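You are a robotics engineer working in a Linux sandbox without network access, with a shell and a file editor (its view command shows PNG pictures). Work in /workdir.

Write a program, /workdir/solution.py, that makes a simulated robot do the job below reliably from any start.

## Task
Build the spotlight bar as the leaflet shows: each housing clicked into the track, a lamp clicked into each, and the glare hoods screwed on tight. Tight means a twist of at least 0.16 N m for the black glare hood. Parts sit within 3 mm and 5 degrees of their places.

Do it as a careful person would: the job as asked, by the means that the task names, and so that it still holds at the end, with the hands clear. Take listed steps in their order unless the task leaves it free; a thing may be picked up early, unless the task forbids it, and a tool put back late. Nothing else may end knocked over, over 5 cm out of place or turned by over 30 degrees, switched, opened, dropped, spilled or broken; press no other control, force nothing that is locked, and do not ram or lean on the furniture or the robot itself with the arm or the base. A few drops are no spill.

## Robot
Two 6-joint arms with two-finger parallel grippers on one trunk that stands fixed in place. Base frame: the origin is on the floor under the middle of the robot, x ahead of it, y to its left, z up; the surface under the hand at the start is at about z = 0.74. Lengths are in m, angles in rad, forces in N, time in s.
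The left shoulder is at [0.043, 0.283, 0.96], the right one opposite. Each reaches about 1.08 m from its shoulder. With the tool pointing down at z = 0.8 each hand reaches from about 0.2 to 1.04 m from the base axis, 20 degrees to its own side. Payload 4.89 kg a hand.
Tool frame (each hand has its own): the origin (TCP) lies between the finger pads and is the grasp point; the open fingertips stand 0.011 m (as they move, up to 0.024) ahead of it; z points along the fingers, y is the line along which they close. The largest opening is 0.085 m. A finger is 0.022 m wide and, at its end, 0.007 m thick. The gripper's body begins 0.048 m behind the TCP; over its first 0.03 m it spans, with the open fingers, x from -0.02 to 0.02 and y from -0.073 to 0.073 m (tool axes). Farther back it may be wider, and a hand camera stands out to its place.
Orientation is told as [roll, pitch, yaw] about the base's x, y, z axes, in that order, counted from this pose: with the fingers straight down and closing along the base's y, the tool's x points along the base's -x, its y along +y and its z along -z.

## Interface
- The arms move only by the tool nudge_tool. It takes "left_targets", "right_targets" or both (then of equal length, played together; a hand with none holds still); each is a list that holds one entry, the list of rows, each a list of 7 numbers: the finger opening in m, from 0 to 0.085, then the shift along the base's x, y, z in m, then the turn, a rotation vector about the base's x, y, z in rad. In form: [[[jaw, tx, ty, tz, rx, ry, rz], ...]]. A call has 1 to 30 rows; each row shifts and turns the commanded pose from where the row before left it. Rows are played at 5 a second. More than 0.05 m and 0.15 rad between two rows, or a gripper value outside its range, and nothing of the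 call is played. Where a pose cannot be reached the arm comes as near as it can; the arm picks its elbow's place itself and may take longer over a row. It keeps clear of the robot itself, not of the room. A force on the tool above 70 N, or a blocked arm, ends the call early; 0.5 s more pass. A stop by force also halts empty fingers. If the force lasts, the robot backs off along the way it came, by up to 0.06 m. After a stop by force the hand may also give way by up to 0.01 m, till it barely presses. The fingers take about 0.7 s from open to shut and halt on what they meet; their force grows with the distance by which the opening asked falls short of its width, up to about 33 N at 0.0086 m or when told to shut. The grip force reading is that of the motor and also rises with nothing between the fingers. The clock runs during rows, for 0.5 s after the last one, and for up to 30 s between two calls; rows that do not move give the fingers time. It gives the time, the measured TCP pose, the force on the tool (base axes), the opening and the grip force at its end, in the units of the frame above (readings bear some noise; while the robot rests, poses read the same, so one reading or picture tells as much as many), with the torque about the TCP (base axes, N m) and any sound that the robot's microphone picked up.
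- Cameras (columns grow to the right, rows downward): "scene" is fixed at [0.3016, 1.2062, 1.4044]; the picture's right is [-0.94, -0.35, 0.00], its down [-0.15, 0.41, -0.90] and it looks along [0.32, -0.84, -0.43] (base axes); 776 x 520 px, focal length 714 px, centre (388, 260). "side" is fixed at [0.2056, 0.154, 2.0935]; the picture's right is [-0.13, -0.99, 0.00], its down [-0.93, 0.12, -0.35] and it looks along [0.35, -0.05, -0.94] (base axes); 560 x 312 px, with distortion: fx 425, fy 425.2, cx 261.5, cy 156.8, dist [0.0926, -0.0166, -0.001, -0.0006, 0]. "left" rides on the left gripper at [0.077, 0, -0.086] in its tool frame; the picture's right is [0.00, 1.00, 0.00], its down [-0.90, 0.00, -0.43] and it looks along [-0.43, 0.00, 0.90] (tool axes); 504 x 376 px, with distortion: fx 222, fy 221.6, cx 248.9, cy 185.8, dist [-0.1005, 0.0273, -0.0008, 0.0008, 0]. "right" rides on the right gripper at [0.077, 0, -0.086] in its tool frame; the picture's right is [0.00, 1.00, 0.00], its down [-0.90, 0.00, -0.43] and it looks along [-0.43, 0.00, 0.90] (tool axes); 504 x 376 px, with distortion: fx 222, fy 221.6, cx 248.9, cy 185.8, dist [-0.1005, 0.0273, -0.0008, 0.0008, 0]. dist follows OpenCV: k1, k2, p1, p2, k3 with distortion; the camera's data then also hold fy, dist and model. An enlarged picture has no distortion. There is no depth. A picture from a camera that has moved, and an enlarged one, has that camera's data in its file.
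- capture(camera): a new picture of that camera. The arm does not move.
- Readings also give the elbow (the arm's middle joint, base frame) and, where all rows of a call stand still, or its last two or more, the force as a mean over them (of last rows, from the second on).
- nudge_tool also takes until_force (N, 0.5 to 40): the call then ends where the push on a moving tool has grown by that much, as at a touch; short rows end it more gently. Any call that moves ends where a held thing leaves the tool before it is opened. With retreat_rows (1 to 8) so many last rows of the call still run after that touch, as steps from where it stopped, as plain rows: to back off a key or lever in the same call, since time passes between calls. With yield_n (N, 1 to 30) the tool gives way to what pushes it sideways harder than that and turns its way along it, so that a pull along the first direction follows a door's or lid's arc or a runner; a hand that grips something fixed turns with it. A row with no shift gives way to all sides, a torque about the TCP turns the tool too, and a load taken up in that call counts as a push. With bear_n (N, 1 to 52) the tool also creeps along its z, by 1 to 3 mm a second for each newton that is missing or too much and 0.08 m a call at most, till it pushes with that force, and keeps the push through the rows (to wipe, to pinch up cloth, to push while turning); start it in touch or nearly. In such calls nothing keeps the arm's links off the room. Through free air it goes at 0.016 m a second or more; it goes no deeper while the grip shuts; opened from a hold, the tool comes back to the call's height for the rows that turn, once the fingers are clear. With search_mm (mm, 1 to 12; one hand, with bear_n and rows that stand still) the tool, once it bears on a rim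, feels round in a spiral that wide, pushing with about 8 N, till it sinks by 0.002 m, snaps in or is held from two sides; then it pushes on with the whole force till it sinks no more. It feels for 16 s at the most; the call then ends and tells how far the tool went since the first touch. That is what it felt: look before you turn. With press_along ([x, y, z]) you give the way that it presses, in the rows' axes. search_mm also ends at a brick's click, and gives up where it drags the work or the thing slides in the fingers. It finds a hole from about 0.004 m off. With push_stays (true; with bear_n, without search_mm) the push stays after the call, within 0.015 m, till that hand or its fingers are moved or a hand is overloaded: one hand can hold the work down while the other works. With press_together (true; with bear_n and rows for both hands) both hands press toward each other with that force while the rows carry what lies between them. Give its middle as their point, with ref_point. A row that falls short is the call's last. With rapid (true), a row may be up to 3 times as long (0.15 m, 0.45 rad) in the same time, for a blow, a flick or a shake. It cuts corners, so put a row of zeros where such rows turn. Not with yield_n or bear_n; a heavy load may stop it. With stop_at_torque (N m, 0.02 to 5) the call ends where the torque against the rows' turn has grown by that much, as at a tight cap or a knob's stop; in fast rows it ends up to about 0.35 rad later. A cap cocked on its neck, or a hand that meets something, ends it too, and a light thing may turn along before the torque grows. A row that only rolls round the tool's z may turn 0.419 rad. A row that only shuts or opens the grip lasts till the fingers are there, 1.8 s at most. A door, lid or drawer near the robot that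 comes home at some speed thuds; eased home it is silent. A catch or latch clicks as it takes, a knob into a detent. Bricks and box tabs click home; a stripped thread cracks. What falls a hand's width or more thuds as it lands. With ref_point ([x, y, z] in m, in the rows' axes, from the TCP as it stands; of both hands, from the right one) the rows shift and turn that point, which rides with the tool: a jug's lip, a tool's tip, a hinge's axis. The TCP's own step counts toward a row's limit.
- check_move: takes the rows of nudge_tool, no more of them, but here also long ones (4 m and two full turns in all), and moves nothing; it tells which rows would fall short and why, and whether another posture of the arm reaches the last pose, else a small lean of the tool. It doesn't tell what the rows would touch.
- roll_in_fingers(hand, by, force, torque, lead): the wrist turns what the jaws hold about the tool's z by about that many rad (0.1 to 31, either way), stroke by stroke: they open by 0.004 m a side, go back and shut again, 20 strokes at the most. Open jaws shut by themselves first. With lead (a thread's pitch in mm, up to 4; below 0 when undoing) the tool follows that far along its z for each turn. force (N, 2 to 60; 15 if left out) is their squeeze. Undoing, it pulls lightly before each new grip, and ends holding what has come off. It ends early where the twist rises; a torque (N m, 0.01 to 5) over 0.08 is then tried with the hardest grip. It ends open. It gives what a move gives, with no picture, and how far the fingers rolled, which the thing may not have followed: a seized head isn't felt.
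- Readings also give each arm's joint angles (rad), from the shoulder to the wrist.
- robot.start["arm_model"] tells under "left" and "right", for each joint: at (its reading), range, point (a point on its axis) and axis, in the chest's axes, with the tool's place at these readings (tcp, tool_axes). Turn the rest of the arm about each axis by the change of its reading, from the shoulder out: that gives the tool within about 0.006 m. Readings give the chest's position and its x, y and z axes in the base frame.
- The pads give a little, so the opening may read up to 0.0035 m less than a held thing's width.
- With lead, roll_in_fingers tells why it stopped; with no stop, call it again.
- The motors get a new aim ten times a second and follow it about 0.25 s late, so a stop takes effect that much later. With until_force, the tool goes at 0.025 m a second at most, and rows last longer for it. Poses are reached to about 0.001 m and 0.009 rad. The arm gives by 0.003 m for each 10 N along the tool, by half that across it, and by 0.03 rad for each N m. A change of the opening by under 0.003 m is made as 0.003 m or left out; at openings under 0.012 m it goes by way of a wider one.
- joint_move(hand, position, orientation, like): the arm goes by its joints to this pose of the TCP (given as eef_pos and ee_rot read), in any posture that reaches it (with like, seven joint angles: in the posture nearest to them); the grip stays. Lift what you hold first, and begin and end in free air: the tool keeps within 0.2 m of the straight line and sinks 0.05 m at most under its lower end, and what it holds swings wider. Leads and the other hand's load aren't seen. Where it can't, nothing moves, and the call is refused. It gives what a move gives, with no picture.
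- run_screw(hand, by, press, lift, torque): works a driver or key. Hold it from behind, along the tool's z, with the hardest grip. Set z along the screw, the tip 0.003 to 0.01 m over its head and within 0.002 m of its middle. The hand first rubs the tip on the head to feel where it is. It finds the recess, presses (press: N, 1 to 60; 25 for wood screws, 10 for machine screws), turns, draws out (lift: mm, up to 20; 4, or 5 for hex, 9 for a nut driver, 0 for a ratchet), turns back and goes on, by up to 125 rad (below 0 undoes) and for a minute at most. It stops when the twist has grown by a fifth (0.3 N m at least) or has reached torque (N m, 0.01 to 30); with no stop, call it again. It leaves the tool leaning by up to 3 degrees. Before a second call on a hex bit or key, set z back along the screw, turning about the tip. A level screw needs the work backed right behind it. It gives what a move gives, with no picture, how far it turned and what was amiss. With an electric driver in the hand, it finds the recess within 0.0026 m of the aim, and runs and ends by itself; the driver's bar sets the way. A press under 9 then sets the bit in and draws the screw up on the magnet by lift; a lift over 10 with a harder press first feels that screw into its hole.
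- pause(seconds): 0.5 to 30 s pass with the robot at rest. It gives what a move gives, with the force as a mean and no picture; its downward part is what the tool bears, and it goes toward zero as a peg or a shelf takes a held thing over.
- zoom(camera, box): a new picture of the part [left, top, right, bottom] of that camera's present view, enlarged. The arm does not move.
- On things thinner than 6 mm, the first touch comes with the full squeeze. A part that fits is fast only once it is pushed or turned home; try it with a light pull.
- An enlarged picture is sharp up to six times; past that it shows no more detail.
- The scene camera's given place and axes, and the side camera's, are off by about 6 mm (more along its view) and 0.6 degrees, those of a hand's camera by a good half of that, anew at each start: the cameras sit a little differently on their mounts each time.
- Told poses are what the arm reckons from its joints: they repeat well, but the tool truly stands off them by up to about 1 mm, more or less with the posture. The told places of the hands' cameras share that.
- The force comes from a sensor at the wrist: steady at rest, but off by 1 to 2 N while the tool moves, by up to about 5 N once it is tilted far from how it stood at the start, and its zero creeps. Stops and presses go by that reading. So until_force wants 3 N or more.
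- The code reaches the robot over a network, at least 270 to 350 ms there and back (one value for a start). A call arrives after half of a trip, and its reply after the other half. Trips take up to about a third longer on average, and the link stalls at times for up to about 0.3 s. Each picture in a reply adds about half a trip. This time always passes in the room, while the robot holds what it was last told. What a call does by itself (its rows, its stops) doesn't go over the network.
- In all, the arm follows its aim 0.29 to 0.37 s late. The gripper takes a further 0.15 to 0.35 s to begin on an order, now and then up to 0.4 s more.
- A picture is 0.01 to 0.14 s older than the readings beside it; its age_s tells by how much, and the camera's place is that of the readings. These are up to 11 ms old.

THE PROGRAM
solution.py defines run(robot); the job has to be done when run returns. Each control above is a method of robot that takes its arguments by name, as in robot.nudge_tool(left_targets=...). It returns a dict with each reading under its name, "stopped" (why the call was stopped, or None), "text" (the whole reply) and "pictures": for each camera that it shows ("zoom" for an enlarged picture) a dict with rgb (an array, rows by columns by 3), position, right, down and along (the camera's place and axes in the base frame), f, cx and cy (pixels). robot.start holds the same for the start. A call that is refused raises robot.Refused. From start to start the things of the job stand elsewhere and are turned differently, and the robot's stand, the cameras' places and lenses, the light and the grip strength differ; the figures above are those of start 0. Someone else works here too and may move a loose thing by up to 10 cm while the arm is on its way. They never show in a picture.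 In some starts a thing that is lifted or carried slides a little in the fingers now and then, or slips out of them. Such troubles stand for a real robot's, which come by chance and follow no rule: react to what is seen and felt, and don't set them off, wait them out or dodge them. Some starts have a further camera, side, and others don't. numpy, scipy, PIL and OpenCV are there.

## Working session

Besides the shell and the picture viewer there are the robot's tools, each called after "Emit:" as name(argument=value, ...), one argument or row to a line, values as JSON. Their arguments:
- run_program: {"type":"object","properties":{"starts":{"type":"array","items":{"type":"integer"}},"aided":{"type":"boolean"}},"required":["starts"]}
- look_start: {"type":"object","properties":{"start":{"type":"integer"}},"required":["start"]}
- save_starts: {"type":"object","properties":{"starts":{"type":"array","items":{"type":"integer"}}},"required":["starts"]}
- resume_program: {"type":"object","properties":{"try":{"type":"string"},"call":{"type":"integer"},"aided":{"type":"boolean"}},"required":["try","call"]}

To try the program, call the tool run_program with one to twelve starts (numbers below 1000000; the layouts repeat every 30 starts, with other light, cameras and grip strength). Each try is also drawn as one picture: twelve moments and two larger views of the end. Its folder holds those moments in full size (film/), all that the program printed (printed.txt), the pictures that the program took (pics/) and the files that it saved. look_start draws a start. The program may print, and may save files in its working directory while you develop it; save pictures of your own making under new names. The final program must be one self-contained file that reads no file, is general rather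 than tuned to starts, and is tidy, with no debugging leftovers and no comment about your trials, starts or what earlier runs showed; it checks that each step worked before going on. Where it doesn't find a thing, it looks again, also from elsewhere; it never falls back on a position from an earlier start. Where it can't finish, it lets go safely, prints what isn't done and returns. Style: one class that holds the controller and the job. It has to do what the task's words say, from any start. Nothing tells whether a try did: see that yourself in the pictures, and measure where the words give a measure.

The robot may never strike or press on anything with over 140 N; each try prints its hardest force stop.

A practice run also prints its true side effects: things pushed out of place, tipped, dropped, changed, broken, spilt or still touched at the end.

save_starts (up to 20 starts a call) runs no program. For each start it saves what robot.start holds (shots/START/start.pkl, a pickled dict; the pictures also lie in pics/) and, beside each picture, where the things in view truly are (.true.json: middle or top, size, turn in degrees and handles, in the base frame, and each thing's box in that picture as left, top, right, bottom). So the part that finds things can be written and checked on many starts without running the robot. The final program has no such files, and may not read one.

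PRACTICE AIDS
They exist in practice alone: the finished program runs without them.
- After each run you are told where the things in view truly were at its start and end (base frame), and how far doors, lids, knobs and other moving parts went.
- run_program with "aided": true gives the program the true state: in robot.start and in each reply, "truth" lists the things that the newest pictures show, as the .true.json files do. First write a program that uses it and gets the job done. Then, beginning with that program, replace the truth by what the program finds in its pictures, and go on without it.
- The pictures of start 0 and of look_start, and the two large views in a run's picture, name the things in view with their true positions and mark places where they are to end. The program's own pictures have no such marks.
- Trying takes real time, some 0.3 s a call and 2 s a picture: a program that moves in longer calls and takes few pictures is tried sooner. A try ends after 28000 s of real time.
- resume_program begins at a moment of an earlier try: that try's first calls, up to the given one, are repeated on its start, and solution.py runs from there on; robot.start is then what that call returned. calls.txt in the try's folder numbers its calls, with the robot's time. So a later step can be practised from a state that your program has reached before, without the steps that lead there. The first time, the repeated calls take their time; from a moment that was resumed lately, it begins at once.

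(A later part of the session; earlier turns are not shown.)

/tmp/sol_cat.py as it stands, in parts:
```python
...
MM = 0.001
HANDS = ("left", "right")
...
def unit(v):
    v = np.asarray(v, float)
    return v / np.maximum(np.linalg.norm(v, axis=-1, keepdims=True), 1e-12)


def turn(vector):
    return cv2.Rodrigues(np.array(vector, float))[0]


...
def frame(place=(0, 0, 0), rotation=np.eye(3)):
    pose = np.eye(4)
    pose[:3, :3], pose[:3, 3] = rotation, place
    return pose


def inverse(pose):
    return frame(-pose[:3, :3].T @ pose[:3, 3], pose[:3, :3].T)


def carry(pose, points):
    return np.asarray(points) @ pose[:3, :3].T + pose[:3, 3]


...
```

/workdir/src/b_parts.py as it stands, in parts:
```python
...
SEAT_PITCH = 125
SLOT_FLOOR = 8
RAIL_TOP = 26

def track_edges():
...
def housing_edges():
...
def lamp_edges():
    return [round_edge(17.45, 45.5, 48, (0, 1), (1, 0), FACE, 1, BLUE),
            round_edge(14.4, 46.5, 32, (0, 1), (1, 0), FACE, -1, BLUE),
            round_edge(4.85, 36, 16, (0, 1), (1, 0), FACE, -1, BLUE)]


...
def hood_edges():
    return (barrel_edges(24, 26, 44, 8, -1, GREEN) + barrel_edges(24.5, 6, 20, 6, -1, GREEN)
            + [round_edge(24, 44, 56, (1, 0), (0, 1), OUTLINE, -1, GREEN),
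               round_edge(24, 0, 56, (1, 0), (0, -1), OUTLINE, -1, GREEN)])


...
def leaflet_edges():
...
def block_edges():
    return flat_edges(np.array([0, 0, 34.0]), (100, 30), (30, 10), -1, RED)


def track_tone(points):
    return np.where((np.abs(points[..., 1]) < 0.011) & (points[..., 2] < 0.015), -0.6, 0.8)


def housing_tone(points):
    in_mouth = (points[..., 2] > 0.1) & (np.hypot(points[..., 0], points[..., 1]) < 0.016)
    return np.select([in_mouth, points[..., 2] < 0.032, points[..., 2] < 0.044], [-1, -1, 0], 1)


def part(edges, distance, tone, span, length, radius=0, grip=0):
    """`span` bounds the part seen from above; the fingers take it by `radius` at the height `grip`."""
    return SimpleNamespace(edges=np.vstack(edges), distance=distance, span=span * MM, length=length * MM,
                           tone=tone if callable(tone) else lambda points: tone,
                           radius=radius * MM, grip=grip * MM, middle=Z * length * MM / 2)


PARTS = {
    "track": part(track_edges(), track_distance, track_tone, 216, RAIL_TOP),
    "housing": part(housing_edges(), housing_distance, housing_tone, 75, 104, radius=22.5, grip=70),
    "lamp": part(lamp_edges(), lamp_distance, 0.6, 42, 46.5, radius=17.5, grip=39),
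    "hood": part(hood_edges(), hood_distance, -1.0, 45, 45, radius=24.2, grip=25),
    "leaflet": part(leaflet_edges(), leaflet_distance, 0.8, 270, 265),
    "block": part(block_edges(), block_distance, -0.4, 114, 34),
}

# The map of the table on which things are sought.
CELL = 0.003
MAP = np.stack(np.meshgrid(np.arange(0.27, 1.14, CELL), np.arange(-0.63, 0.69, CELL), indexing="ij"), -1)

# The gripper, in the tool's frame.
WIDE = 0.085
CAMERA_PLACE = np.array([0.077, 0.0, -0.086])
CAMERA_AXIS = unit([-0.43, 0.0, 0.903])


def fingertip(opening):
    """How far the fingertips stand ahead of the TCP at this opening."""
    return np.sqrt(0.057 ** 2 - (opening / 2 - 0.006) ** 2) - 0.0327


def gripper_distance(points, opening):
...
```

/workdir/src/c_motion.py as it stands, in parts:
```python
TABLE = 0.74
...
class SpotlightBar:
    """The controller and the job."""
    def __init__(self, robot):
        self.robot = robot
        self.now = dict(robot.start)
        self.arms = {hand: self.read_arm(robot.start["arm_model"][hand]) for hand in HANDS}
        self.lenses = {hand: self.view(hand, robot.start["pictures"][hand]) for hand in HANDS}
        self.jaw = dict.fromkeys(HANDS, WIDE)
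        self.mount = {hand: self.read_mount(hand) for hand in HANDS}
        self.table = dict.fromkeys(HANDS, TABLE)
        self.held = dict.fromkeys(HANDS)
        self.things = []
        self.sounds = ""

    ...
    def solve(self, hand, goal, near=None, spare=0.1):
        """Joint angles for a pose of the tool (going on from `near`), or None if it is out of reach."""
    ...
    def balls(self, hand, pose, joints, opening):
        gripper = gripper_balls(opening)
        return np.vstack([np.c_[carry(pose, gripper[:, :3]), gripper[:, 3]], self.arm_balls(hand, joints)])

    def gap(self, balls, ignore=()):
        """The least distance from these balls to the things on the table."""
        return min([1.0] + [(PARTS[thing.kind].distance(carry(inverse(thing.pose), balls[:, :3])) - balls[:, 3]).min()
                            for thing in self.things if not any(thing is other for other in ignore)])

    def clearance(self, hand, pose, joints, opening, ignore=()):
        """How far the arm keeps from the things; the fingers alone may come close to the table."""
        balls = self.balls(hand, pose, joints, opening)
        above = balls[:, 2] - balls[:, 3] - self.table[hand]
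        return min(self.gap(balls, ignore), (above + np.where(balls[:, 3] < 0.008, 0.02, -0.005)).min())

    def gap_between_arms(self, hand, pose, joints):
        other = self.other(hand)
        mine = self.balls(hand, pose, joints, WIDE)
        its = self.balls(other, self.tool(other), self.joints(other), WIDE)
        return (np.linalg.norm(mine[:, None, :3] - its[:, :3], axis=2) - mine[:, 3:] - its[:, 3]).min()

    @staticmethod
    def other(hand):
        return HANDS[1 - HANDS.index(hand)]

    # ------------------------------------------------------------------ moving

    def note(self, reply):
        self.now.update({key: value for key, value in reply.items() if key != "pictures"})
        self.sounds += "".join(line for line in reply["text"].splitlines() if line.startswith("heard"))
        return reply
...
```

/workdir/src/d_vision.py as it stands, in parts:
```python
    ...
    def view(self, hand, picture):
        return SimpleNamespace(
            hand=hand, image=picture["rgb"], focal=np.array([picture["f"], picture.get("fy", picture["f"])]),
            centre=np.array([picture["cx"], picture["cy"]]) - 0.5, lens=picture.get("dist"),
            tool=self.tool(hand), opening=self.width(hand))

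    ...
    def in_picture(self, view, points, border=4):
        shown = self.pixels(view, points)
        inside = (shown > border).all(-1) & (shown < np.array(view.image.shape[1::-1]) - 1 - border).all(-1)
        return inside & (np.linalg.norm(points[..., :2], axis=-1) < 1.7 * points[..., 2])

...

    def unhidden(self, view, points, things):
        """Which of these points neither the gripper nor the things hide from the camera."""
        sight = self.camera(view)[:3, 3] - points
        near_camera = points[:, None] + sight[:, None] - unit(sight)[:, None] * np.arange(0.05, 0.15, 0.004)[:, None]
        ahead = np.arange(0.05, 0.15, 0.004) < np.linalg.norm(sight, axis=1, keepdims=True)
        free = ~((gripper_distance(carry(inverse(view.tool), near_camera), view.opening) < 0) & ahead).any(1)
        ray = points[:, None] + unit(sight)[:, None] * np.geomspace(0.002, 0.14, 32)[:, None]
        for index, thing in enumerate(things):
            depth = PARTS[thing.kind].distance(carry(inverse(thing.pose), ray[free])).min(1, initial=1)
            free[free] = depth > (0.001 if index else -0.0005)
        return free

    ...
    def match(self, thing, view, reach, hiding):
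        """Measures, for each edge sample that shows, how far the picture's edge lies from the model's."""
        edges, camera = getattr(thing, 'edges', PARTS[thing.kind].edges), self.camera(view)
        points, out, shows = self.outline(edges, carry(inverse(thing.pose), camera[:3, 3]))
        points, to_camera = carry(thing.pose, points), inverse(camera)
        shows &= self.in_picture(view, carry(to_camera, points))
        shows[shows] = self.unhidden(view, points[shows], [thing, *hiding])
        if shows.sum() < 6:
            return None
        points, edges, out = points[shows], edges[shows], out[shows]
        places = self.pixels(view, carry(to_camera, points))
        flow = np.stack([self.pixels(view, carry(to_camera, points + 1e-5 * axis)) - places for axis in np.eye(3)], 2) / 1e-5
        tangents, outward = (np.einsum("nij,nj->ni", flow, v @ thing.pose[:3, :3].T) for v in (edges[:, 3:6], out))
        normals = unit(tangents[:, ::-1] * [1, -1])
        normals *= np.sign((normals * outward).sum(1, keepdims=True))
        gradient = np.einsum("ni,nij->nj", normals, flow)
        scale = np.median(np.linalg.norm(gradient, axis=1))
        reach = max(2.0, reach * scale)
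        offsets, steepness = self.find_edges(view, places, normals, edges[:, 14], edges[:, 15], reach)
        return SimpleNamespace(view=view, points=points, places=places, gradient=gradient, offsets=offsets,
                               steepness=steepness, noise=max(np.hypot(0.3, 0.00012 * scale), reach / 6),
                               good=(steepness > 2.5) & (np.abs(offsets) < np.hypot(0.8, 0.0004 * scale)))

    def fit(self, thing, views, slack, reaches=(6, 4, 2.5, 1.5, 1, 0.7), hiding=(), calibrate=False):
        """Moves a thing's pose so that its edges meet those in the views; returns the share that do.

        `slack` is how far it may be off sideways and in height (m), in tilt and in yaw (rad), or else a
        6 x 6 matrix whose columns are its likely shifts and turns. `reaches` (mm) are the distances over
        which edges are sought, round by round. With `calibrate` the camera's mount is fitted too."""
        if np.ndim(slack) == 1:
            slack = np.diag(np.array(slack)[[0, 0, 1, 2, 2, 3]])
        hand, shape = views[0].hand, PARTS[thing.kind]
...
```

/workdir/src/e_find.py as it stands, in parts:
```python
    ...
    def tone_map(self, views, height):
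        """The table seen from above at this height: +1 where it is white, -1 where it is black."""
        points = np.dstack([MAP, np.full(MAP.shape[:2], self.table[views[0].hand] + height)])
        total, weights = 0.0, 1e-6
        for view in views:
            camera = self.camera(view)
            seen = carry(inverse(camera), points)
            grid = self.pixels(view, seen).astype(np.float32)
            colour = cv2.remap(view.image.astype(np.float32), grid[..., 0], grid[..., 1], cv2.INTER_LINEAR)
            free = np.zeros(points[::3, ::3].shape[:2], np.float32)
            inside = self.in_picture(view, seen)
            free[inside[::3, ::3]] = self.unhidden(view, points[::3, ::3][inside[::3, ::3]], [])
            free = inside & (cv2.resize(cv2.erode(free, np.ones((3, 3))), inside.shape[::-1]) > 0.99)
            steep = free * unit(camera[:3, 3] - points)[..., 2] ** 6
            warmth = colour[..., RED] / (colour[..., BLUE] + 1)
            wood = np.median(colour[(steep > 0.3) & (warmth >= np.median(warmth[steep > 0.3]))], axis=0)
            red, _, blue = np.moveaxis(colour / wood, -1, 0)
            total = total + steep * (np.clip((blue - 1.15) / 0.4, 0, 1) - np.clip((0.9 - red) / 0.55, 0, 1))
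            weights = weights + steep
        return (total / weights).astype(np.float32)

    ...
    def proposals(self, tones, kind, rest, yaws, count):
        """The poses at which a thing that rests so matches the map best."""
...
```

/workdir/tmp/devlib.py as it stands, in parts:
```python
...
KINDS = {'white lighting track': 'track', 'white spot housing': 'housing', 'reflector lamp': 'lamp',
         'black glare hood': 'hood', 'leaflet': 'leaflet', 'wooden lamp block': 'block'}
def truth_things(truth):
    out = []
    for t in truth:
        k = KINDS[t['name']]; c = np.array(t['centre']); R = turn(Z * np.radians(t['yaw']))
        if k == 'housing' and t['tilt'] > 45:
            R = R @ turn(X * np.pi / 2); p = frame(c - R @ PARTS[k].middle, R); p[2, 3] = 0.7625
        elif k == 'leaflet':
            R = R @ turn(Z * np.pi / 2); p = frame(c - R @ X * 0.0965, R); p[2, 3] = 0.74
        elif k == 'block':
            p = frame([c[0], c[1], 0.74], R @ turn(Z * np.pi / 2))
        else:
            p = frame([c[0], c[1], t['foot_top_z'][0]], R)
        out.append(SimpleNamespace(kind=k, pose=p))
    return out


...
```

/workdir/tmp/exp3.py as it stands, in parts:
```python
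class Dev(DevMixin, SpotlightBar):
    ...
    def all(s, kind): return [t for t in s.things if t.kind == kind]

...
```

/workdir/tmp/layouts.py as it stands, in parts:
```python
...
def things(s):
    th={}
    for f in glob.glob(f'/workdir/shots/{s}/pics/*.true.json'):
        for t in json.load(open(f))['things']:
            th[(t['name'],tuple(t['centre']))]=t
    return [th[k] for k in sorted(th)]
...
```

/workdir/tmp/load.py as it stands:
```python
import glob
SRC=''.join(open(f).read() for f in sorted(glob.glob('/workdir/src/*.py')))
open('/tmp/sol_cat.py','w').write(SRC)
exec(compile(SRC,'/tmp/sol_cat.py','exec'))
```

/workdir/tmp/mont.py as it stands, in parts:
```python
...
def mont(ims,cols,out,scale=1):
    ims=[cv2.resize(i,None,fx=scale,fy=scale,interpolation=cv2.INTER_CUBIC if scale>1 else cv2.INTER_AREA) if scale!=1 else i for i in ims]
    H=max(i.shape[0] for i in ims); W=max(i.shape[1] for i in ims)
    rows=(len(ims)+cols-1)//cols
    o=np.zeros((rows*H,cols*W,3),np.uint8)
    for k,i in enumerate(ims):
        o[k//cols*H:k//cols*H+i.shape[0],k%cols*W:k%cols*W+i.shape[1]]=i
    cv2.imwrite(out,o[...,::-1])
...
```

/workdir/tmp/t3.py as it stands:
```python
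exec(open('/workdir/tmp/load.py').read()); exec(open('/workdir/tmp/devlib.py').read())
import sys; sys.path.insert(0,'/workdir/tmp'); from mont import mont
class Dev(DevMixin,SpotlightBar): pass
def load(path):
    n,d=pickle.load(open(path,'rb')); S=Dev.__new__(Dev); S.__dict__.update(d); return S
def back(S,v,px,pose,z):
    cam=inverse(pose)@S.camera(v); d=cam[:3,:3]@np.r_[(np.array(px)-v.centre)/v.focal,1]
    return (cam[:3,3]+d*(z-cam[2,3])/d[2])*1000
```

```bash
cd /workdir
python3 - <<'E'
p='/workdir/src/d_vision.py'; s=open(p).read()
a=s.index('    def fit(')
s=s[:a]+'''    def fit(self, group, views, slack, reaches=(6, 4, 2.5, 1.5, 1, 0.7), hiding=(), calibrate=False):
        """Moves things as one so that their edges meet those in the views; returns the share that do.

        `slack` is how far they may be off sideways and in height (m), in tilt and in yaw (rad), or else a
        6 x 6 matrix whose columns are their likely shifts and turns. `reaches` (mm) are the distances over
        which edges are sought, round by round. With `calibrate` the camera's mount is fitted too."""
        if np.ndim(slack) == 1:
            slack = np.diag(np.array(slack)[[0, 0, 1, 2, 2, 3]])
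        hand, starts = views[0].hand, [thing.pose for thing in group]
        mount, middle = self.mount[hand], centre(group[0])
        mount_slack = np.repeat([0.003, 0.005], 3) * calibrate
        view_slack = np.repeat([0.0003, 0.001], 3) * (len(views) > 1)
        total = np.zeros(12 + 6 * len(views))
        for reach in (*reaches, None):
            seen = [(i, match) for i, view in enumerate(views) for thing in group
                    if (match := self.match(thing, view, (reach or reaches[-1]) * MM, [*group, *hiding]))]
            if not seen:
                return 0.0
            if reach is None:
                good = np.concatenate([match.good for _, match in seen])
                return good.sum() / max(len(good), 30)
            blocks = []
            for i, match in seen:
                camera = self.camera(views[i])
                gradient, local = match.gradient @ camera[:3, :3], carry(inverse(camera), match.points)
                by_camera = -np.hstack([gradient, np.cross(local, gradient)])
                block = np.zeros((len(local), len(total)))
                block[:, :6] = np.hstack([match.gradient, np.cross(match.points - middle, match.gradient)]) @ slack
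                block[:, 6:12], block[:, 12 + 6 * i:18 + 6 * i] = by_camera * mount_slack, by_camera * view_slack
                blocks.append(np.c_[block / match.noise, match.offsets / match.noise,
                                    np.clip((match.steepness - 1.5) / 6, 0, 1)])
            table = np.vstack(blocks)
            jacobian, offsets, trust = table[:, :-2], table[:, -2], table[:, -1]
            total[12:] = 0
            step = np.zeros_like(total)
            for bound in (4, 3, 2, 1.5, 1.5, 1.5):
                weighted = jacobian.T * (0.3 * trust / (1 + ((offsets - jacobian @ step) / bound) ** 2))
                step = np.linalg.solve(weighted @ jacobian + np.eye(len(total)), weighted @ offsets - total)
            total += step
            shift, spin = np.split(slack @ total[:6], 2)
            for thing, start in zip(group, starts):
                thing.pose = frame(middle + shift - turn(spin) @ middle, turn(spin)) @ start
            if calibrate:
                shift, spin = np.split(mount_slack * total[6:12], 2)
                self.mount[hand] = mount @ frame(shift, turn(spin))
'''
s=s.replace("edges, camera = getattr(thing, 'edges', PARTS[thing.kind].edges), self.camera(view)","edges, camera = thing.shape.edges, self.camera(view)")
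s=s.replace("self.unhidden(view, points[shows], [thing, *hiding])","self.unhidden(view, points[shows], [thing, *hiding], thing)")
s=s.replace("return SimpleNamespace(view=view, points=points,","return SimpleNamespace(points=points,")
a=s.index('    def unhidden('); b=s.index('    @staticmethod\n    def find_edges')
s=s[:a]+'''    def unhidden(self, view, points, things, own=None):
        """Which of these points, lying on the thing `own`, neither the gripper nor the things hide."""
        eye = self.camera(view)[:3, 3]
        sight, depths = unit(eye - points), np.arange(0.05, 0.15, 0.004)
        in_gripper = gripper_distance(carry(inverse(view.tool), eye - sight[:, None] * depths[:, None]), view.opening)
        free = ~((in_gripper < 0) & (depths < np.linalg.norm(eye - points, axis=1, keepdims=True))).any(1)
        steps = np.concatenate([np.geomspace(0.002, 0.02, 9), np.arange(0.026, 0.22, 0.007)])
        for thing in set(things):
            near = free & (np.linalg.norm(np.cross(centre(thing) - points, sight), axis=1) < thing.shape.span)
            ray = points[near, None] + sight[near, None] * steps[:, None]
            free[near] = distance(thing, ray).min(1, initial=1) > (-0.0005 if thing is own else 0.001)
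        return free

'''+s[b:]
open(p,'w').write(s)

p='/workdir/src/c_motion.py'; s=open(p).read()
s=s.replace('''        return min([1.0] + [(PARTS[thing.kind].distance(carry(inverse(thing.pose), balls[:, :3])) - balls[:, 3]).min()
                            for thing in self.things if not any(thing is other for other in ignore)])''',
'''        least = 0.1
        for thing in self.things:
            near = balls[np.linalg.norm(balls[:, :3] - centre(thing), axis=1) < balls[:, 3] + thing.shape.span + least]
            if len(near) and thing not in ignore:
                least = min(least, (distance(thing, near[:, :3]) - near[:, 3]).min())
        return least''')
open(p,'w').write(s)

p='/workdir/src/b_parts.py'; s=open(p).read()
s=s.replace('''# The map of the table on which''','''
class Thing:
    """A thing on the table or in a hand."""

    def __init__(self, kind, pose):
        self.kind, self.shape, self.pose, self.in_hand = kind, PARTS[kind], pose, None


def centre(thing):
    return carry(thing.pose, thing.shape.middle)


def distance(thing, points):
    return thing.shape.distance(carry(inverse(thing.pose), points))


# The map of the table on which''')
s=s.replace('leaflet_distance, 0.8, 270, 265','leaflet_distance, 0.8, 380, 265')
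open(p,'w').write(s)
p='/workdir/tmp/devlib.py'; s=open(p).read()
s=s.replace("out.append(SimpleNamespace(kind=k, pose=p))","out.append(Thing(k, p))")
open(p,'w').write(s)
E
cat > tmp/t5.py <<'E'
exec(open('/workdir/tmp/t3.py').read())
LYING=frame((0,0.052,0.0225),turn(X*np.pi/2))
for s in (34,52,54,44,43,50,38,47,45,56):
    S=SpotlightBar(SimpleNamespace(start=pickle.load(open(f'/workdir/shots/{s%30}/start.pkl','rb'))))
    views,truth=pickle.load(open(f'/workdir/runs/008_start{s}/survey.pkl','rb')); T=truth_things(truth)
    for h in HANDS:
        v=[v for v in views if v.hand==h][0]; S.mount[h]=inverse(v.tool)@v.told
    t0=time.time()
    low,high,floor=S.tone_map(views,0.0225),S.tone_map(views,0.065),S.tone_map(views,0.004)
    print('==',s,round(time.time()-t0,1))
    for kind,tones,rest,yaws,n in (('track',floor,np.eye(4),np.arange(0,np.pi,0.04),2),('housing',low,LYING,np.arange(0,2*np.pi,0.17),5),('hood',low,np.eye(4),[0],5),('lamp',high,frame(Z*0.019),[0],6),('block',low,np.eye(4),np.arange(0,np.pi,0.1),3),('leaflet',floor,np.eye(4),np.arange(-.3,.31,0.05),2)):
        t0=time.time(); out=[]
        for sc,pose in S.proposals(tones,kind,rest,yaws,n):
            th=Thing(kind,pose); d=min([np.linalg.norm(centre(th)-centre(t)) for t in T if t.kind==kind]+[9])
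            out.append(f'{sc:.2f}/{d*1000:.0f}')
        print(kind,round(time.time()-t0,1),' '.join(out))
E
python3 tmp/t5.py
```

```text
== 34 3.5
track 2.0 0.74/6 0.55/123
housing 0.6 0.70/5 0.67/5 0.65/7 0.60/574 0.58/65
hood 0.0 0.74/5 0.72/4 0.72/175 0.71/117 0.70/887
lamp 0.0 0.67/307 0.64/952 0.60/923 0.60/926 0.60/116 0.55/938
block 0.5 0.75/1006 0.70/1060 0.62/903
leaflet 1.6 0.87/780 0.87/777
== 52 3.4
track 2.1 0.63/2 0.50/860
housing 0.8 0.75/1 0.72/3 0.66/384 0.65/376 0.64/397
hood 0.0 0.75/165 0.74/2 0.74/248 0.72/4 0.71/229
lamp 0.0 0.68/927 0.61/218 0.61/302 0.61/893 0.55/866 0.55/776
block 0.8 0.74/1090 0.70/1162 0.68/1051
leaflet 1.6 0.87/9000 0.87/9000
== 54 3.2
track 1.8 0.48/807 0.46/8
housing 0.6 0.74/4 0.70/8 0.67/4 0.62/468 0.59/404
hood 0.0 0.74/249 0.74/6 0.72/575 0.71/137 0.71/278
lamp 0.0 0.70/204 0.61/239 0.60/276 0.59/901 0.58/881 0.57/894
block 0.7 0.73/1049 0.69/1057 0.68/1130
leaflet 1.4 0.90/9000 0.82/9000
== 44 3.2
track 1.9 0.69/5 0.49/118
housing 0.6 0.78/5 0.72/6 0.68/11 0.66/393 0.58/427
hood 0.0 0.75/4 0.74/7 0.74/137 0.72/128 0.71/398
lamp 0.0 0.64/322 0.63/878 0.63/553 0.62/250 0.62/850 0.61/816
block 0.6 0.68/33 0.49/890 0.48/57
leaflet 1.2 0.79/9000 0.79/9000
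== 43 2.6
track 1.6 0.63/3 0.47/798
housing 0.5 0.71/5 0.67/6 0.67/4 0.66/49 0.56/76
hood 0.0 0.75/463 0.75/4 0.74/2 0.74/127 0.72/109
lamp 0.0 0.71/908 0.65/856 0.64/879 0.63/843 0.63/901 0.62/234
block 0.5 0.59/33 0.57/37 0.38/226
leaflet 1.2 0.87/694 0.87/732
== 50 2.6
track 1.5 0.71/3 0.48/124
housing 0.6 0.80/5 0.71/5 0.70/7 0.63/578 0.63/626
hood 0.0 0.77/4 0.74/232 0.73/92 0.73/163 0.72/200
lamp 0.0 0.65/304 0.63/921 0.62/893 0.61/844 0.60/294 0.57/147
block 0.6 0.67/1087 0.66/1078 0.60/1034
leaflet 1.4 0.82/9000 0.80/9000
== 38 2.7
track 1.8 0.71/4 0.53/117
housing 0.7 0.76/2 0.75/4 0.65/284 0.63/435 0.63/260
hood 0.0 0.78/7 0.78/10 0.75/290 0.75/4 0.74/185
lamp 0.0 0.67/229 0.63/908 0.61/847 0.60/217 0.59/764 0.57/239
block 0.6 0.57/45 0.52/48 0.49/1014
leaflet 1.3 0.86/9000 0.86/9000
== 47 2.9
track 1.7 0.46/518 0.46/456
housing 0.6 0.69/8 0.67/10 0.66/9 0.62/413 0.62/452
hood 0.0 0.78/4 0.74/147 0.74/2 0.73/398 0.71/113
lamp 0.0 0.61/287 0.60/230 0.60/242 0.59/252 0.58/847 0.57/224
block 0.6 0.67/39 0.56/1040 0.52/997
leaflet 1.2 0.87/807 0.86/745
== 45 2.9
track 1.7 0.47/779 0.45/779
housing 0.5 0.79/6 0.75/4 0.72/10 0.63/359 0.62/431
hood 0.0 0.82/4 0.73/111 0.73/173 0.73/104 0.72/393
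lamp 0.0 0.65/275 0.65/280 0.64/169 0.62/886 0.60/909 0.59/656
block 0.5 0.61/41 0.50/62 0.46/58
leaflet 1.3 0.82/9000 0.81/9000
== 56 3.6
track 2.1 0.65/5 0.46/621
housing 0.6 0.72/4 0.64/4 0.63/9 0.51/290 0.50/258
hood 0.0 0.74/3 0.72/300 0.72/145 0.69/137 0.68/8
lamp 0.0 0.65/94 0.63/888 0.63/859 0.63/153 0.60/917 0.59/799
block 0.5 0.66/35 0.62/36 0.50/80
leaflet 1.2 0.88/9000 0.75/9000
```

```bash
cd /workdir; cat > tmp/t6.py <<'E'
exec(open('/workdir/tmp/t3.py').read())
ims=[]
for s in (34,54,47,45):
    S=SpotlightBar(SimpleNamespace(start=pickle.load(open(f'/workdir/shots/{s%30}/start.pkl','rb'))))
    views,truth=pickle.load(open(f'/workdir/runs/008_start{s}/survey.pkl','rb')); T=truth_things(truth)
    for h in HANDS:
        v=[v for v in views if v.hand==h][0]; S.mount[h]=inverse(v.tool)@v.told
    for h in(0.0225,0.065):
        t=S.tone_map(views,h); ims.append(np.dstack([np.uint8(127+127*t[::-1,::-1])]*3))
mont(ims[:4]+ims[4:],2,'/workdir/tmp/m.png',1.0)
E
python3 tmp/t6.py
```

```text
(no output)
```

View /workdir/tmp/m.png

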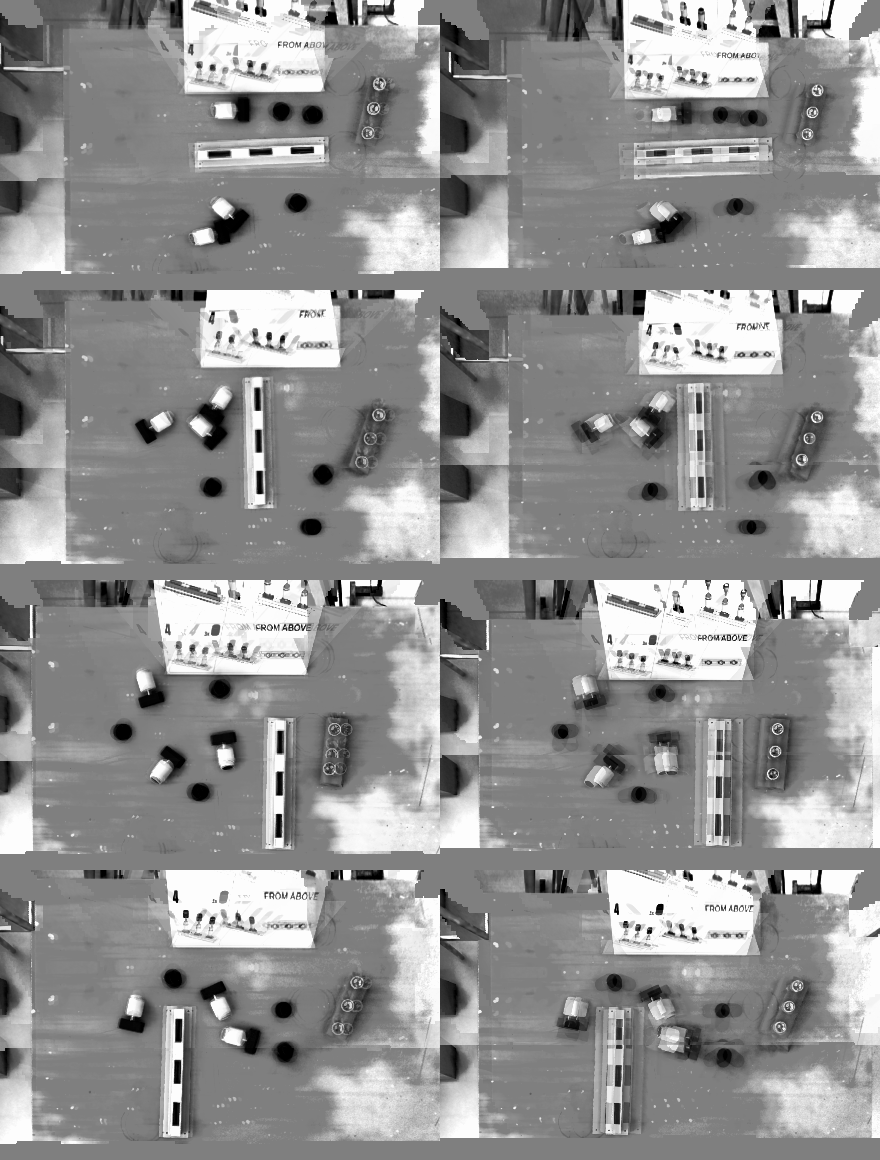

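```bash
cd /workdir; python3 - <<'E'
p='/workdir/src/b_parts.py'; s=open(p).read()
a=s.index('def track_tone'); b=s.index('class Thing')
s=s[:a]+'''def track_tone(points):
    return np.select([points[..., 2] > 0.02, np.abs(points[..., 1]) < 0.011], [1, -1], 0.3)


def housing_tone(points):
    in_mouth = (points[..., 2] > 0.1) & (np.hypot(points[..., 0], points[..., 1]) < 0.016)
    return np.select([in_mouth, points[..., 2] < 0.032, points[..., 2] < 0.044], [-1, -1, 0], 1)


def lamp_tone(points):
    return np.where((points[..., 2] > 0.03) & (np.hypot(points[..., 0], points[..., 1]) < 0.014), 0.4, 1)


def part(edges, distance, tone, middle, span, rests, **measures):
    """A ball of radius `span` round `middle` holds the part. Each of its `rests` is a way to stand or lie:
    its tilt in degrees, the height of its middle and the height at which its outline shows."""
    poses = [frame(Z * height * MM, turn(X * np.radians(tilt))) @ frame(-np.multiply(middle, MM))
             for tilt, height, _ in rests]
    return SimpleNamespace(edges=np.vstack(edges), distance=distance, middle=np.multiply(middle, MM), span=span * MM,
                           tone=tone if callable(tone) else lambda points: tone,
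                           rests=[(pose, rest[2] * MM) for pose, rest in zip(poses, rests)],
                           **{name: value * MM for name, value in measures.items()})


# The fingers take a part by its `radius`, `bite` behind their tips at the height `grip` and keep above `floor`.
# `home` is its height over the table once it is built in and `entry` how far above that it meets its seat.
PARTS = {
    "track": part(track_edges(), track_distance, track_tone, (0, 0, 13), 206, [(0, 13, 22)]),
    "leaflet": part(leaflet_edges(), leaflet_distance, 1.0, (90, 0, 130), 300, [(0, 130, 22)]),
    "housing": part(housing_edges(), housing_distance, housing_tone, (0, 0, 52), 64,
                    [(90, 22.5, 22), (0, 52, 104), (180, 52, 104)],
                    length=104, radius=22.5, grip=66, bite=14.5, floor=0, home=SLOT_FLOOR, entry=18),
    "lamp": part(lamp_edges(), lamp_distance, lamp_tone, (0, 0, 23), 30,
                 [(0, 42, 65), (74, 14, 22), (180, 23.5, 22), (0, 23, 46)],
                 length=46.5, radius=17.4, grip=42.5, bite=8, floor=34.5, home=81, entry=31),
    "hood": part(hood_edges(), hood_distance, -1.0, (0, 0, 22.5), 34, [(0, 22.5, 22), (90, 24.5, 22)],
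                 length=45, radius=24.4, grip=30, bite=13, floor=12, home=100.5, entry=27),
    "block": part(block_edges(), block_distance, -1.0, (0, 0, 17), 106, [(0, 17, 22)]),
}
STEPS = ("housing", "lamp", "hood")


'''+s[b:]
open(p,'w').write(s)
p='/workdir/src/e_find.py'; s=open(p).read()
a=s.index('    @staticmethod\n    def footprint')
s=s[:a]+'''    @staticmethod
    def footprint(shape, rest):
        """The tones of a thing that rests so, seen from above, and the cells that it and a margin cover."""
        span = np.arange(-(count := shape.span // CELL + 4), count + 1) * CELL
        x, y, z = np.meshgrid(span, span, np.arange(0.109, 0, -0.003), indexing="ij")
        points = carry(inverse(rest), np.stack([x, y, z], -1))
        inside = shape.distance(points) < 0.0008
        top = np.take_along_axis(points, inside.argmax(2)[..., None, None], 2)[:, :, 0]
        solid = ndimage.binary_fill_holes(inside.any(2))
        return shape.tone(top) * solid, ndimage.binary_dilation(solid, iterations=4)

    def proposals(self, tones, kind, rest):
        """The poses at which a thing that rests so matches the map, the best first."""
        shape = PARTS[kind]
        pattern, cover = (a.astype(np.float32) for a in self.footprint(shape, rest))
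        middle = ((len(pattern) - 1) / 2,) * 2
        yaws = np.arange(-np.pi, np.pi, 0.012 / shape.span)
        if kind in ("lamp", "hood") and abs(rest[2, 2]) > 0.99:
            yaws = yaws[:1]
        elif rest[2, 2] > 0.99:
            yaws = yaws[np.abs(yaws) < (0.6 if kind == "leaflet" else 1.6)]
        scores = []
        for yaw in yaws:
            spin = cv2.getRotationMatrix2D(middle, np.degrees(yaw), 1)
            turned, covered = (cv2.warpAffine(a, spin, a.shape) for a in (pattern, cover))
            turned -= covered * turned.sum() / covered.sum()
            spread = cv2.filter2D(tones ** 2, -1, covered) - cv2.filter2D(tones, -1, covered) ** 2 / covered.sum()
            scores.append(cv2.filter2D(tones, -1, turned) / np.sqrt((turned ** 2).sum() * (spread + 0.02 * covered.sum())))
        best, which = np.max(scores, 0), np.argmax(scores, 0)
        cells = map(tuple, np.argwhere((best == ndimage.maximum_filter(best, 11)) & (best > 0.3)))
        return [(best[cell], frame((*MAP[cell], self.table), turn(Z * yaws[which[cell]])) @ rest)
                for cell in sorted(cells, key=lambda cell: -best[cell])]

    def best_views(self, thing, views):
        """The views that show a thing from most nearly above, with nothing in the way."""
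        middle, top = centre(thing), centre(thing)[None] + Z * 0.03
        showing = [view for view in views if self.in_picture(view, carry(inverse(self.camera(view)), top), 25)[0]
                   and self.unhidden(view, top, [other for other in self.things if other is not thing])[0]]
        return sorted(showing, key=lambda view: np.linalg.norm(self.camera(view)[:3, 3] - middle))[:3]

    @staticmethod
    def resting_slack(thing, sideways):
        """The likely shifts and turns of a thing that rests on the table."""
        axis = thing.pose[:3, 2]
        slack = np.diag([sideways, sideways, 0.0007, 0.002, 0.002, min(sideways / thing.shape.span, 0.15)])
        if abs(axis[2]) < 0.9:
            slack[3:, 3:5] = np.transpose([0.12 * axis, 0.02 * np.cross(axis, Z)])
        return slack

    def confirm(self, thing, views):
        """Fits a thing that is roughly known to the views that show it best; returns the share of its edges found."""
        shares, poses, start = [], [], thing.pose
        reaches = (30, 20, 12, 8, 5, 3, 2) if thing.kind == "leaflet" else (12, 8, 5, 3, 2)
        for view in self.best_views(thing, views):
            thing.pose = start
            shares.append(self.fit([thing], [view], self.resting_slack(thing, 0.01), reaches, self.things))
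            poses.append(thing.pose)
        if not shares:
            return 0.0
        thing.pose = poses[np.argmax(np.array(shares) - 0.1 * np.arange(len(shares)))]
        return np.mean(sorted(shares)[-2:])
'''
s=s.replace("self.table[views[0].hand] + height","self.table + height")
open(p,'w').write(s)
p='/workdir/src/c_motion.py'; s=open(p).read()
s=s.replace("self.table = dict.fromkeys(HANDS, TABLE)","self.table = TABLE").replace("self.table[hand]","self.table")
open(p,'w').write(s)
E
cat > tmp/t5.py <<'E'
exec(open('/workdir/tmp/t3.py').read())
for s in (34,52,54,44,43,50,38,47,45,56):
    S=SpotlightBar(SimpleNamespace(start=pickle.load(open(f'/workdir/shots/{s%30}/start.pkl','rb'))))
    views,truth=pickle.load(open(f'/workdir/runs/008_start{s}/survey.pkl','rb')); T=truth_things(truth)
    T+=[t for t in truth_things(json.load(open(f'/workdir/shots/{s%30}/pics/000_scene.true.json'))) if t.kind=='leaflet'] if 0 else []
    for h in HANDS:
        v=[v for v in views if v.hand==h][0]; S.mount[h]=inverse(v.tool)@v.told
    maps={}
    print('==',s)
    for kind,n in (('track',2),('leaflet',2),('housing',5),('hood',6),('lamp',6),('block',2)):
        t0=time.time(); out=[]; rest,h=PARTS[kind].rests[0]
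        if h not in maps: maps[h]=S.tone_map(views,h)
        for sc,pose in S.proposals(maps[h],kind,rest)[:n]:
            th=Thing(kind,pose); sh=S.confirm(th,views); d=min([np.linalg.norm(centre(th)-centre(t)) for t in T if t.kind==kind]+[9])
            out.append(f'{sc:.2f}/{sh:.2f}/{d*1000:.0f}')
        print(kind,round(time.time()-t0,1),' '.join(out))
E
python3 tmp/t5.py
```

```text
== 34
track 4.2 0.78/0.96/7 0.59/0.57/127
leaflet 1.9 0.51/0.97/6 0.51/0.13/782
housing 1.7 0.87/0.83/2 0.86/0.88/6 0.86/0.85/3 0.78/0.40/306 0.77/0.31/269
hood 0.6 0.77/1.00/6 0.75/1.00/5 0.70/0.98/7 0.69/0.44/291 0.58/0.43/125 0.57/0.42/182
lamp 1.8 0.72/0.93/6 0.66/0.95/6 0.64/0.82/5 0.51/0.24/576 0.49/0.28/435 0.48/0.25/596
block 1.2 0.68/0.58/697 0.57/0.05/1146
== 52
track 4.1 0.71/0.92/3 0.51/0.62/128
leaflet 1.8 0.55/0.00/9000 0.52/0.12/9000
housing 1.7 0.89/0.86/2 0.86/0.85/0 0.84/0.93/2 0.77/0.29/432 0.75/0.38/68
hood 0.3 0.76/1.00/2 0.74/0.99/2 0.71/0.35/583 0.65/1.00/2 0.63/0.40/172 0.63/0.43/258
lamp 1.2 0.76/0.88/5 0.71/0.92/4 0.67/0.82/3 0.49/0.22/721 0.47/0.27/658 0.46/0.26/294
block 0.7 0.60/0.33/300 0.59/0.05/1152
== 54
track 2.9 0.67/0.87/4 0.50/0.49/122
leaflet 1.2 0.52/0.00/9000 0.49/0.18/9000
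housing 1.1 0.89/0.98/1 0.87/0.89/3 0.86/0.90/2 0.78/0.53/73 0.78/0.28/355
hood 0.4 0.75/1.00/2 0.72/0.99/5 0.70/1.00/5 0.63/0.45/250 0.58/0.35/605 0.58/0.44/274
lamp 1.7 0.73/0.90/5 0.66/0.86/5 0.64/0.81/7 0.47/0.22/604 0.46/0.24/492 0.45/0.29/462
block 0.7 0.62/0.09/1117 0.59/0.55/735
== 44
track 2.7 0.77/0.93/5 0.59/0.57/128
leaflet 1.1 0.41/0.00/9000 0.40/0.96/9000
housing 1.2 0.90/0.95/5 0.88/0.91/5 0.85/0.83/5 0.77/0.55/79 0.77/0.27/454
hood 0.2 0.77/1.00/3 0.72/1.00/2 0.72/0.91/6 0.68/0.42/523 0.65/0.49/692 0.64/0.35/611
lamp 1.2 0.72/0.91/4 0.72/0.93/3 0.65/0.88/4 0.55/0.24/550 0.52/0.27/419 0.50/0.24/386
block 0.8 0.60/0.34/357 0.59/0.34/310
== 43
track 2.8 0.75/0.92/3 0.48/0.57/128
leaflet 1.4 0.40/0.91/1 0.34/0.00/81
housing 1.4 0.87/0.94/1 0.87/0.86/2 0.86/0.90/2 0.83/0.58/47 0.77/0.55/74
hood 0.4 0.77/0.91/1 0.74/0.99/2 0.72/0.93/1 0.69/0.40/481 0.62/0.39/125 0.61/0.27/496
lamp 1.5 0.63/0.92/6 0.61/0.95/6 0.54/0.89/5 0.53/0.22/589 0.49/0.20/689 0.44/0.26/418
block 0.9 0.53/0.44/689 0.52/0.00/563
== 50
track 2.8 0.71/0.99/2 0.53/0.62/126
leaflet 1.2 0.46/0.96/9000 0.43/0.00/9000
housing 1.2 0.89/0.95/2 0.87/0.99/2 0.87/0.93/3 0.76/0.55/72 0.75/0.39/138
hood 0.3 0.77/1.00/2 0.71/1.00/2 0.69/1.00/3 0.63/0.33/358 0.62/0.37/232 0.58/0.45/104
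lamp 1.2 0.69/0.92/3 0.69/0.91/3 0.65/0.95/3 0.45/0.23/424 0.44/0.24/498 0.43/0.30/209
block 0.8 0.64/0.61/659 0.56/0.49/349
== 38
track 2.9 0.72/0.91/5 0.54/0.57/120
leaflet 1.2 0.53/0.93/9000 0.44/0.49/9000
housing 1.2 0.88/0.97/3 0.88/0.86/5 0.82/0.88/6 0.77/0.57/77 0.77/0.53/72
hood 0.3 0.78/0.93/5 0.78/1.00/5 0.77/1.00/4 0.64/0.41/306 0.60/0.39/313 0.58/0.39/178
lamp 1.3 0.67/0.82/3 0.67/0.93/2 0.65/0.94/3 0.49/0.20/372 0.48/0.21/498 0.47/0.22/570
block 0.8 0.57/0.34/401 0.56/0.34/422
== 47
track 3.0 0.61/0.90/4 0.45/0.54/122
leaflet 1.2 0.47/0.11/741 0.39/0.08/666
housing 1.5 0.86/0.91/4 0.85/0.91/3 0.85/0.93/4 0.77/0.39/340 0.77/0.57/74
hood 0.4 0.80/1.00/5 0.75/1.00/3 0.70/0.96/4 0.59/0.08/726 0.59/0.38/149 0.58/0.38/112
lamp 1.6 0.73/0.91/5 0.63/0.95/5 0.46/0.23/538 0.42/0.40/359 0.42/0.94/4 0.41/0.30/158
block 1.0 0.55/0.38/524 0.52/0.45/400
== 45
track 3.7 0.61/0.92/4 0.47/0.80/122
leaflet 1.2 0.42/0.10/9000 0.37/0.00/9000
housing 1.3 0.89/0.90/6 0.89/0.95/4 0.87/0.99/5 0.77/0.43/329 0.76/0.61/71
hood 0.4 0.82/0.89/5 0.73/0.96/5 0.68/0.93/3 0.62/0.39/424 0.60/0.32/176 0.59/0.35/115
lamp 1.4 0.60/0.90/6 0.58/0.86/5 0.57/0.89/5 0.46/0.23/636 0.45/0.27/372 0.44/0.27/327
block 0.8 0.50/0.42/428 0.49/0.35/259
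== 56
track 3.2 0.71/0.88/4 0.56/0.56/126
leaflet 1.3 0.32/0.82/9000 0.32/0.00/9000
housing 1.3 0.89/0.87/2 0.83/0.90/2 0.82/0.91/3 0.75/0.55/556 0.74/0.50/74
hood 0.3 0.78/1.00/3 0.71/1.00/4 0.68/0.98/1 0.62/0.00/736 0.61/0.50/135 0.58/0.45/179
lamp 1.3 0.67/0.96/4 0.65/0.96/4 0.61/0.96/5 0.56/0.18/738 0.51/0.22/613 0.48/0.27/728
block 1.0 0.53/0.00/561 0.51/0.38/397
```

```bash
cd /workdir; python3 - <<'E'
p='/workdir/src/b_parts.py'; s=open(p).read()
s=s.replace('''def part(edges''','''def leaflet_tone(points):
    return np.where(points[..., 0] < 0.025, 1, np.nan)


def part(edges''')
s=s.replace("leaflet_distance, 1.0, (90","leaflet_distance, leaflet_tone, (90")
s=s.replace("SLOT_FLOOR = 8\n","HOLE_PITCH = 68\nSLOT_FLOOR = 8\n")
open(p,'w').write(s)
p='/workdir/src/e_find.py'; s=open(p).read()
s=s.replace('''        return shape.tone(top) * solid, ndimage.binary_dilation(solid, iterations=4)''','''        tone = shape.tone(top) * solid
        return np.nan_to_num(tone), ndimage.binary_dilation(solid, iterations=4) & np.isfinite(tone)''')
s=s.replace('''        return [(best[cell], frame((*MAP[cell], self.table), turn(Z * yaws[which[cell]])) @ rest)
''','''        return [frame((*MAP[cell], self.table), turn(Z * yaws[which[cell]])) @ rest
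''')
s+='''
    def is_taken(self, thing):
        """Tells whether a thing would be where another one is known to be."""
        middle = centre(thing)[None]
        return any(distance(other, middle)[0] < 0.008 or np.linalg.norm(centre(other) - middle) < 0.028
                   for other in self.things if other.kind != "block")

    def seek(self, views, maps, kind, count):
        """Adds up to `count` things of a kind to the known ones, trying each way in which they can rest."""
        for rest, height in PARTS[kind].rests:
            if count > 0:
                if height not in maps:
                    maps[height] = self.tone_map(views, height)
                found = (Thing(kind, pose) for pose in self.proposals(maps[height], kind, rest))
                found = itertools.islice((thing for thing in found if not self.is_taken(thing)), count + 7)
                shares = {thing: self.confirm(thing, views) for thing in found}
                for thing in sorted(shares, key=shares.get, reverse=True):
                    if count > 0 and shares[thing] > 0.7 and not self.is_taken(thing):
                        self.things.append(thing)
                        count -= 1

    def seek_block(self, views):
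        """Finds the lamps' block by the lamps that stand in it."""
        lamps = np.array([thing.pose[:3, 3] for thing in self.known("lamp")
                          if thing.pose[2, 2] > 0.9 and 0.012 < thing.pose[2, 3] - self.table < 0.03]).reshape(-1, 3)
        holes = np.outer([-1, 0, 1], X * HOLE_PITCH * MM)

        def holds_them(block):
            apart = carry(block.pose, holes)[:, None, :2] - lamps[:, :2]
            return (np.linalg.norm(apart, axis=2).min(0) < 0.012).all()

        if len(lamps) and not any(map(holds_them, self.known("block"))):
            yaws = np.arange(0, np.pi, 0.1)
            blocks = [Thing("block", frame((*lamps[0, :2], self.table), turn(Z * yaw)) @ frame(hole))
                      for yaw in yaws for hole in holes]
            blocks = sorted(filter(holds_them, blocks), key=lambda block: self.confirm(block, views))
            self.things = [thing for thing in self.things if thing.kind != "block"] + blocks[-1:]

    def known(self, kind):
        return [thing for thing in self.things if thing.kind == kind]
'''
open(p,'w').write(s)
E
cat > tmp/t5.py <<'E'
exec(open('/workdir/tmp/t3.py').read())
import json,glob
def truth_of(s):
    T={}
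    for f in glob.glob(f'/workdir/shots/{s%30}/pics/*.true.json'):
        d=json.load(open(f)); d=d if isinstance(d,list) else d.get('things',d)
        for t in d:
            if t['name'] in KINDS: T[(t['name'],tuple(t['centre']))]=t
    return truth_things(T.values())
if __name__=='__main__':
  for s in (34,52,54,44,43,50,38,47,45,56):
    S=SpotlightBar(SimpleNamespace(start=pickle.load(open(f'/workdir/shots/{s%30}/start.pkl','rb'))))
    views,truth=pickle.load(open(f'/workdir/runs/008_start{s}/survey.pkl','rb')); T=truth_of(s)
    for h in HANDS:
        v=[v for v in views if v.hand==h][0]; S.mount[h]=inverse(v.tool)@v.told
    maps={}; t0=time.time()
    for kind,n in (('leaflet',1),('track',1),('housing',3),('hood',3),('lamp',3)): S.seek(views,maps,kind,n)
    S.seek_block(views)
    print(s,round(time.time()-t0),' '.join(f"{th.kind[:4]}{min([np.linalg.norm(centre(th)-centre(t)) for t in T if t.kind==th.kind]+[9])*1000:.0f}/{S.confirm(th,views):.2f}" for th in S.things))
E
python3 tmp/t5.py
```

```text
34 9 leaf7/1.00 trac7/0.96 hous7/0.89 hous3/0.89 hous2/0.83 hood7/1.00 hood5/1.00 hood7/0.99 lamp6/0.95 lamp6/0.93 lamp6/0.82 bloc12/0.00
52 9 leaf9000/0.99 trac3/0.92 hous1/0.92 hous2/0.86 hous0/0.88 hood2/1.00 hood2/1.00 hood2/1.00 lamp4/0.92 lamp5/0.88 lamp3/0.81 bloc4/0.00
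54 9 leaf9000/1.00 trac5/0.87 hous1/0.98 hous2/0.92 hous3/0.91 hood2/1.00 hood5/1.00 hood5/1.00 lamp5/0.90 lamp5/0.86 lamp7/0.81 bloc5/0.00
44 8 leaf9000/1.00 trac5/0.93 hous5/0.95 hous5/0.91 hous5/0.84 hood3/1.00 hood2/1.00 hood6/0.91 lamp3/0.93 lamp4/0.91 lamp4/0.89 bloc8/0.00
43 10 leaf9000/1.00 trac3/0.93 hous1/0.94 hous2/0.90 hous2/0.86 hood2/0.99 hood1/0.93 hood1/0.91 lamp6/0.95 lamp6/0.92 lamp5/0.89 bloc6/0.00
50 9 leaf9000/0.98 trac2/0.99 hous2/0.99 hous2/0.95 hous3/0.93 hood2/1.00 hood2/1.00 hood3/1.00 lamp3/0.95 lamp3/0.92 lamp3/0.90 bloc5/0.00
38 9 leaf4/1.00 trac5/0.91 hous4/0.97 hous6/0.89 hous5/0.86 hood6/1.00 hood4/1.00 hood6/0.94 lamp3/0.94 lamp3/0.93 lamp3/0.85 bloc3/0.00
47 9 leaf5/1.00 trac4/0.90 hous4/0.93 hous3/0.91 hous4/0.90 hood3/1.00 hood3/1.00 hood4/0.96 lamp5/0.95 lamp4/0.94 lamp4/0.94 bloc2/0.00
45 9 leaf5/1.00 trac4/0.92 hous5/0.99 hous4/0.95 hous6/0.90 hood5/0.96 hood3/0.95 hood5/0.89 lamp6/0.90 lamp5/0.89 lamp5/0.86 bloc8/0.00
56 8 leaf9000/0.82 trac4/0.87 hous3/0.91 hous2/0.90 hous2/0.87 hood3/1.00 hood4/1.00 hood1/0.98 lamp4/0.96 lamp5/0.96 lamp4/0.96 bloc4/0.00
```

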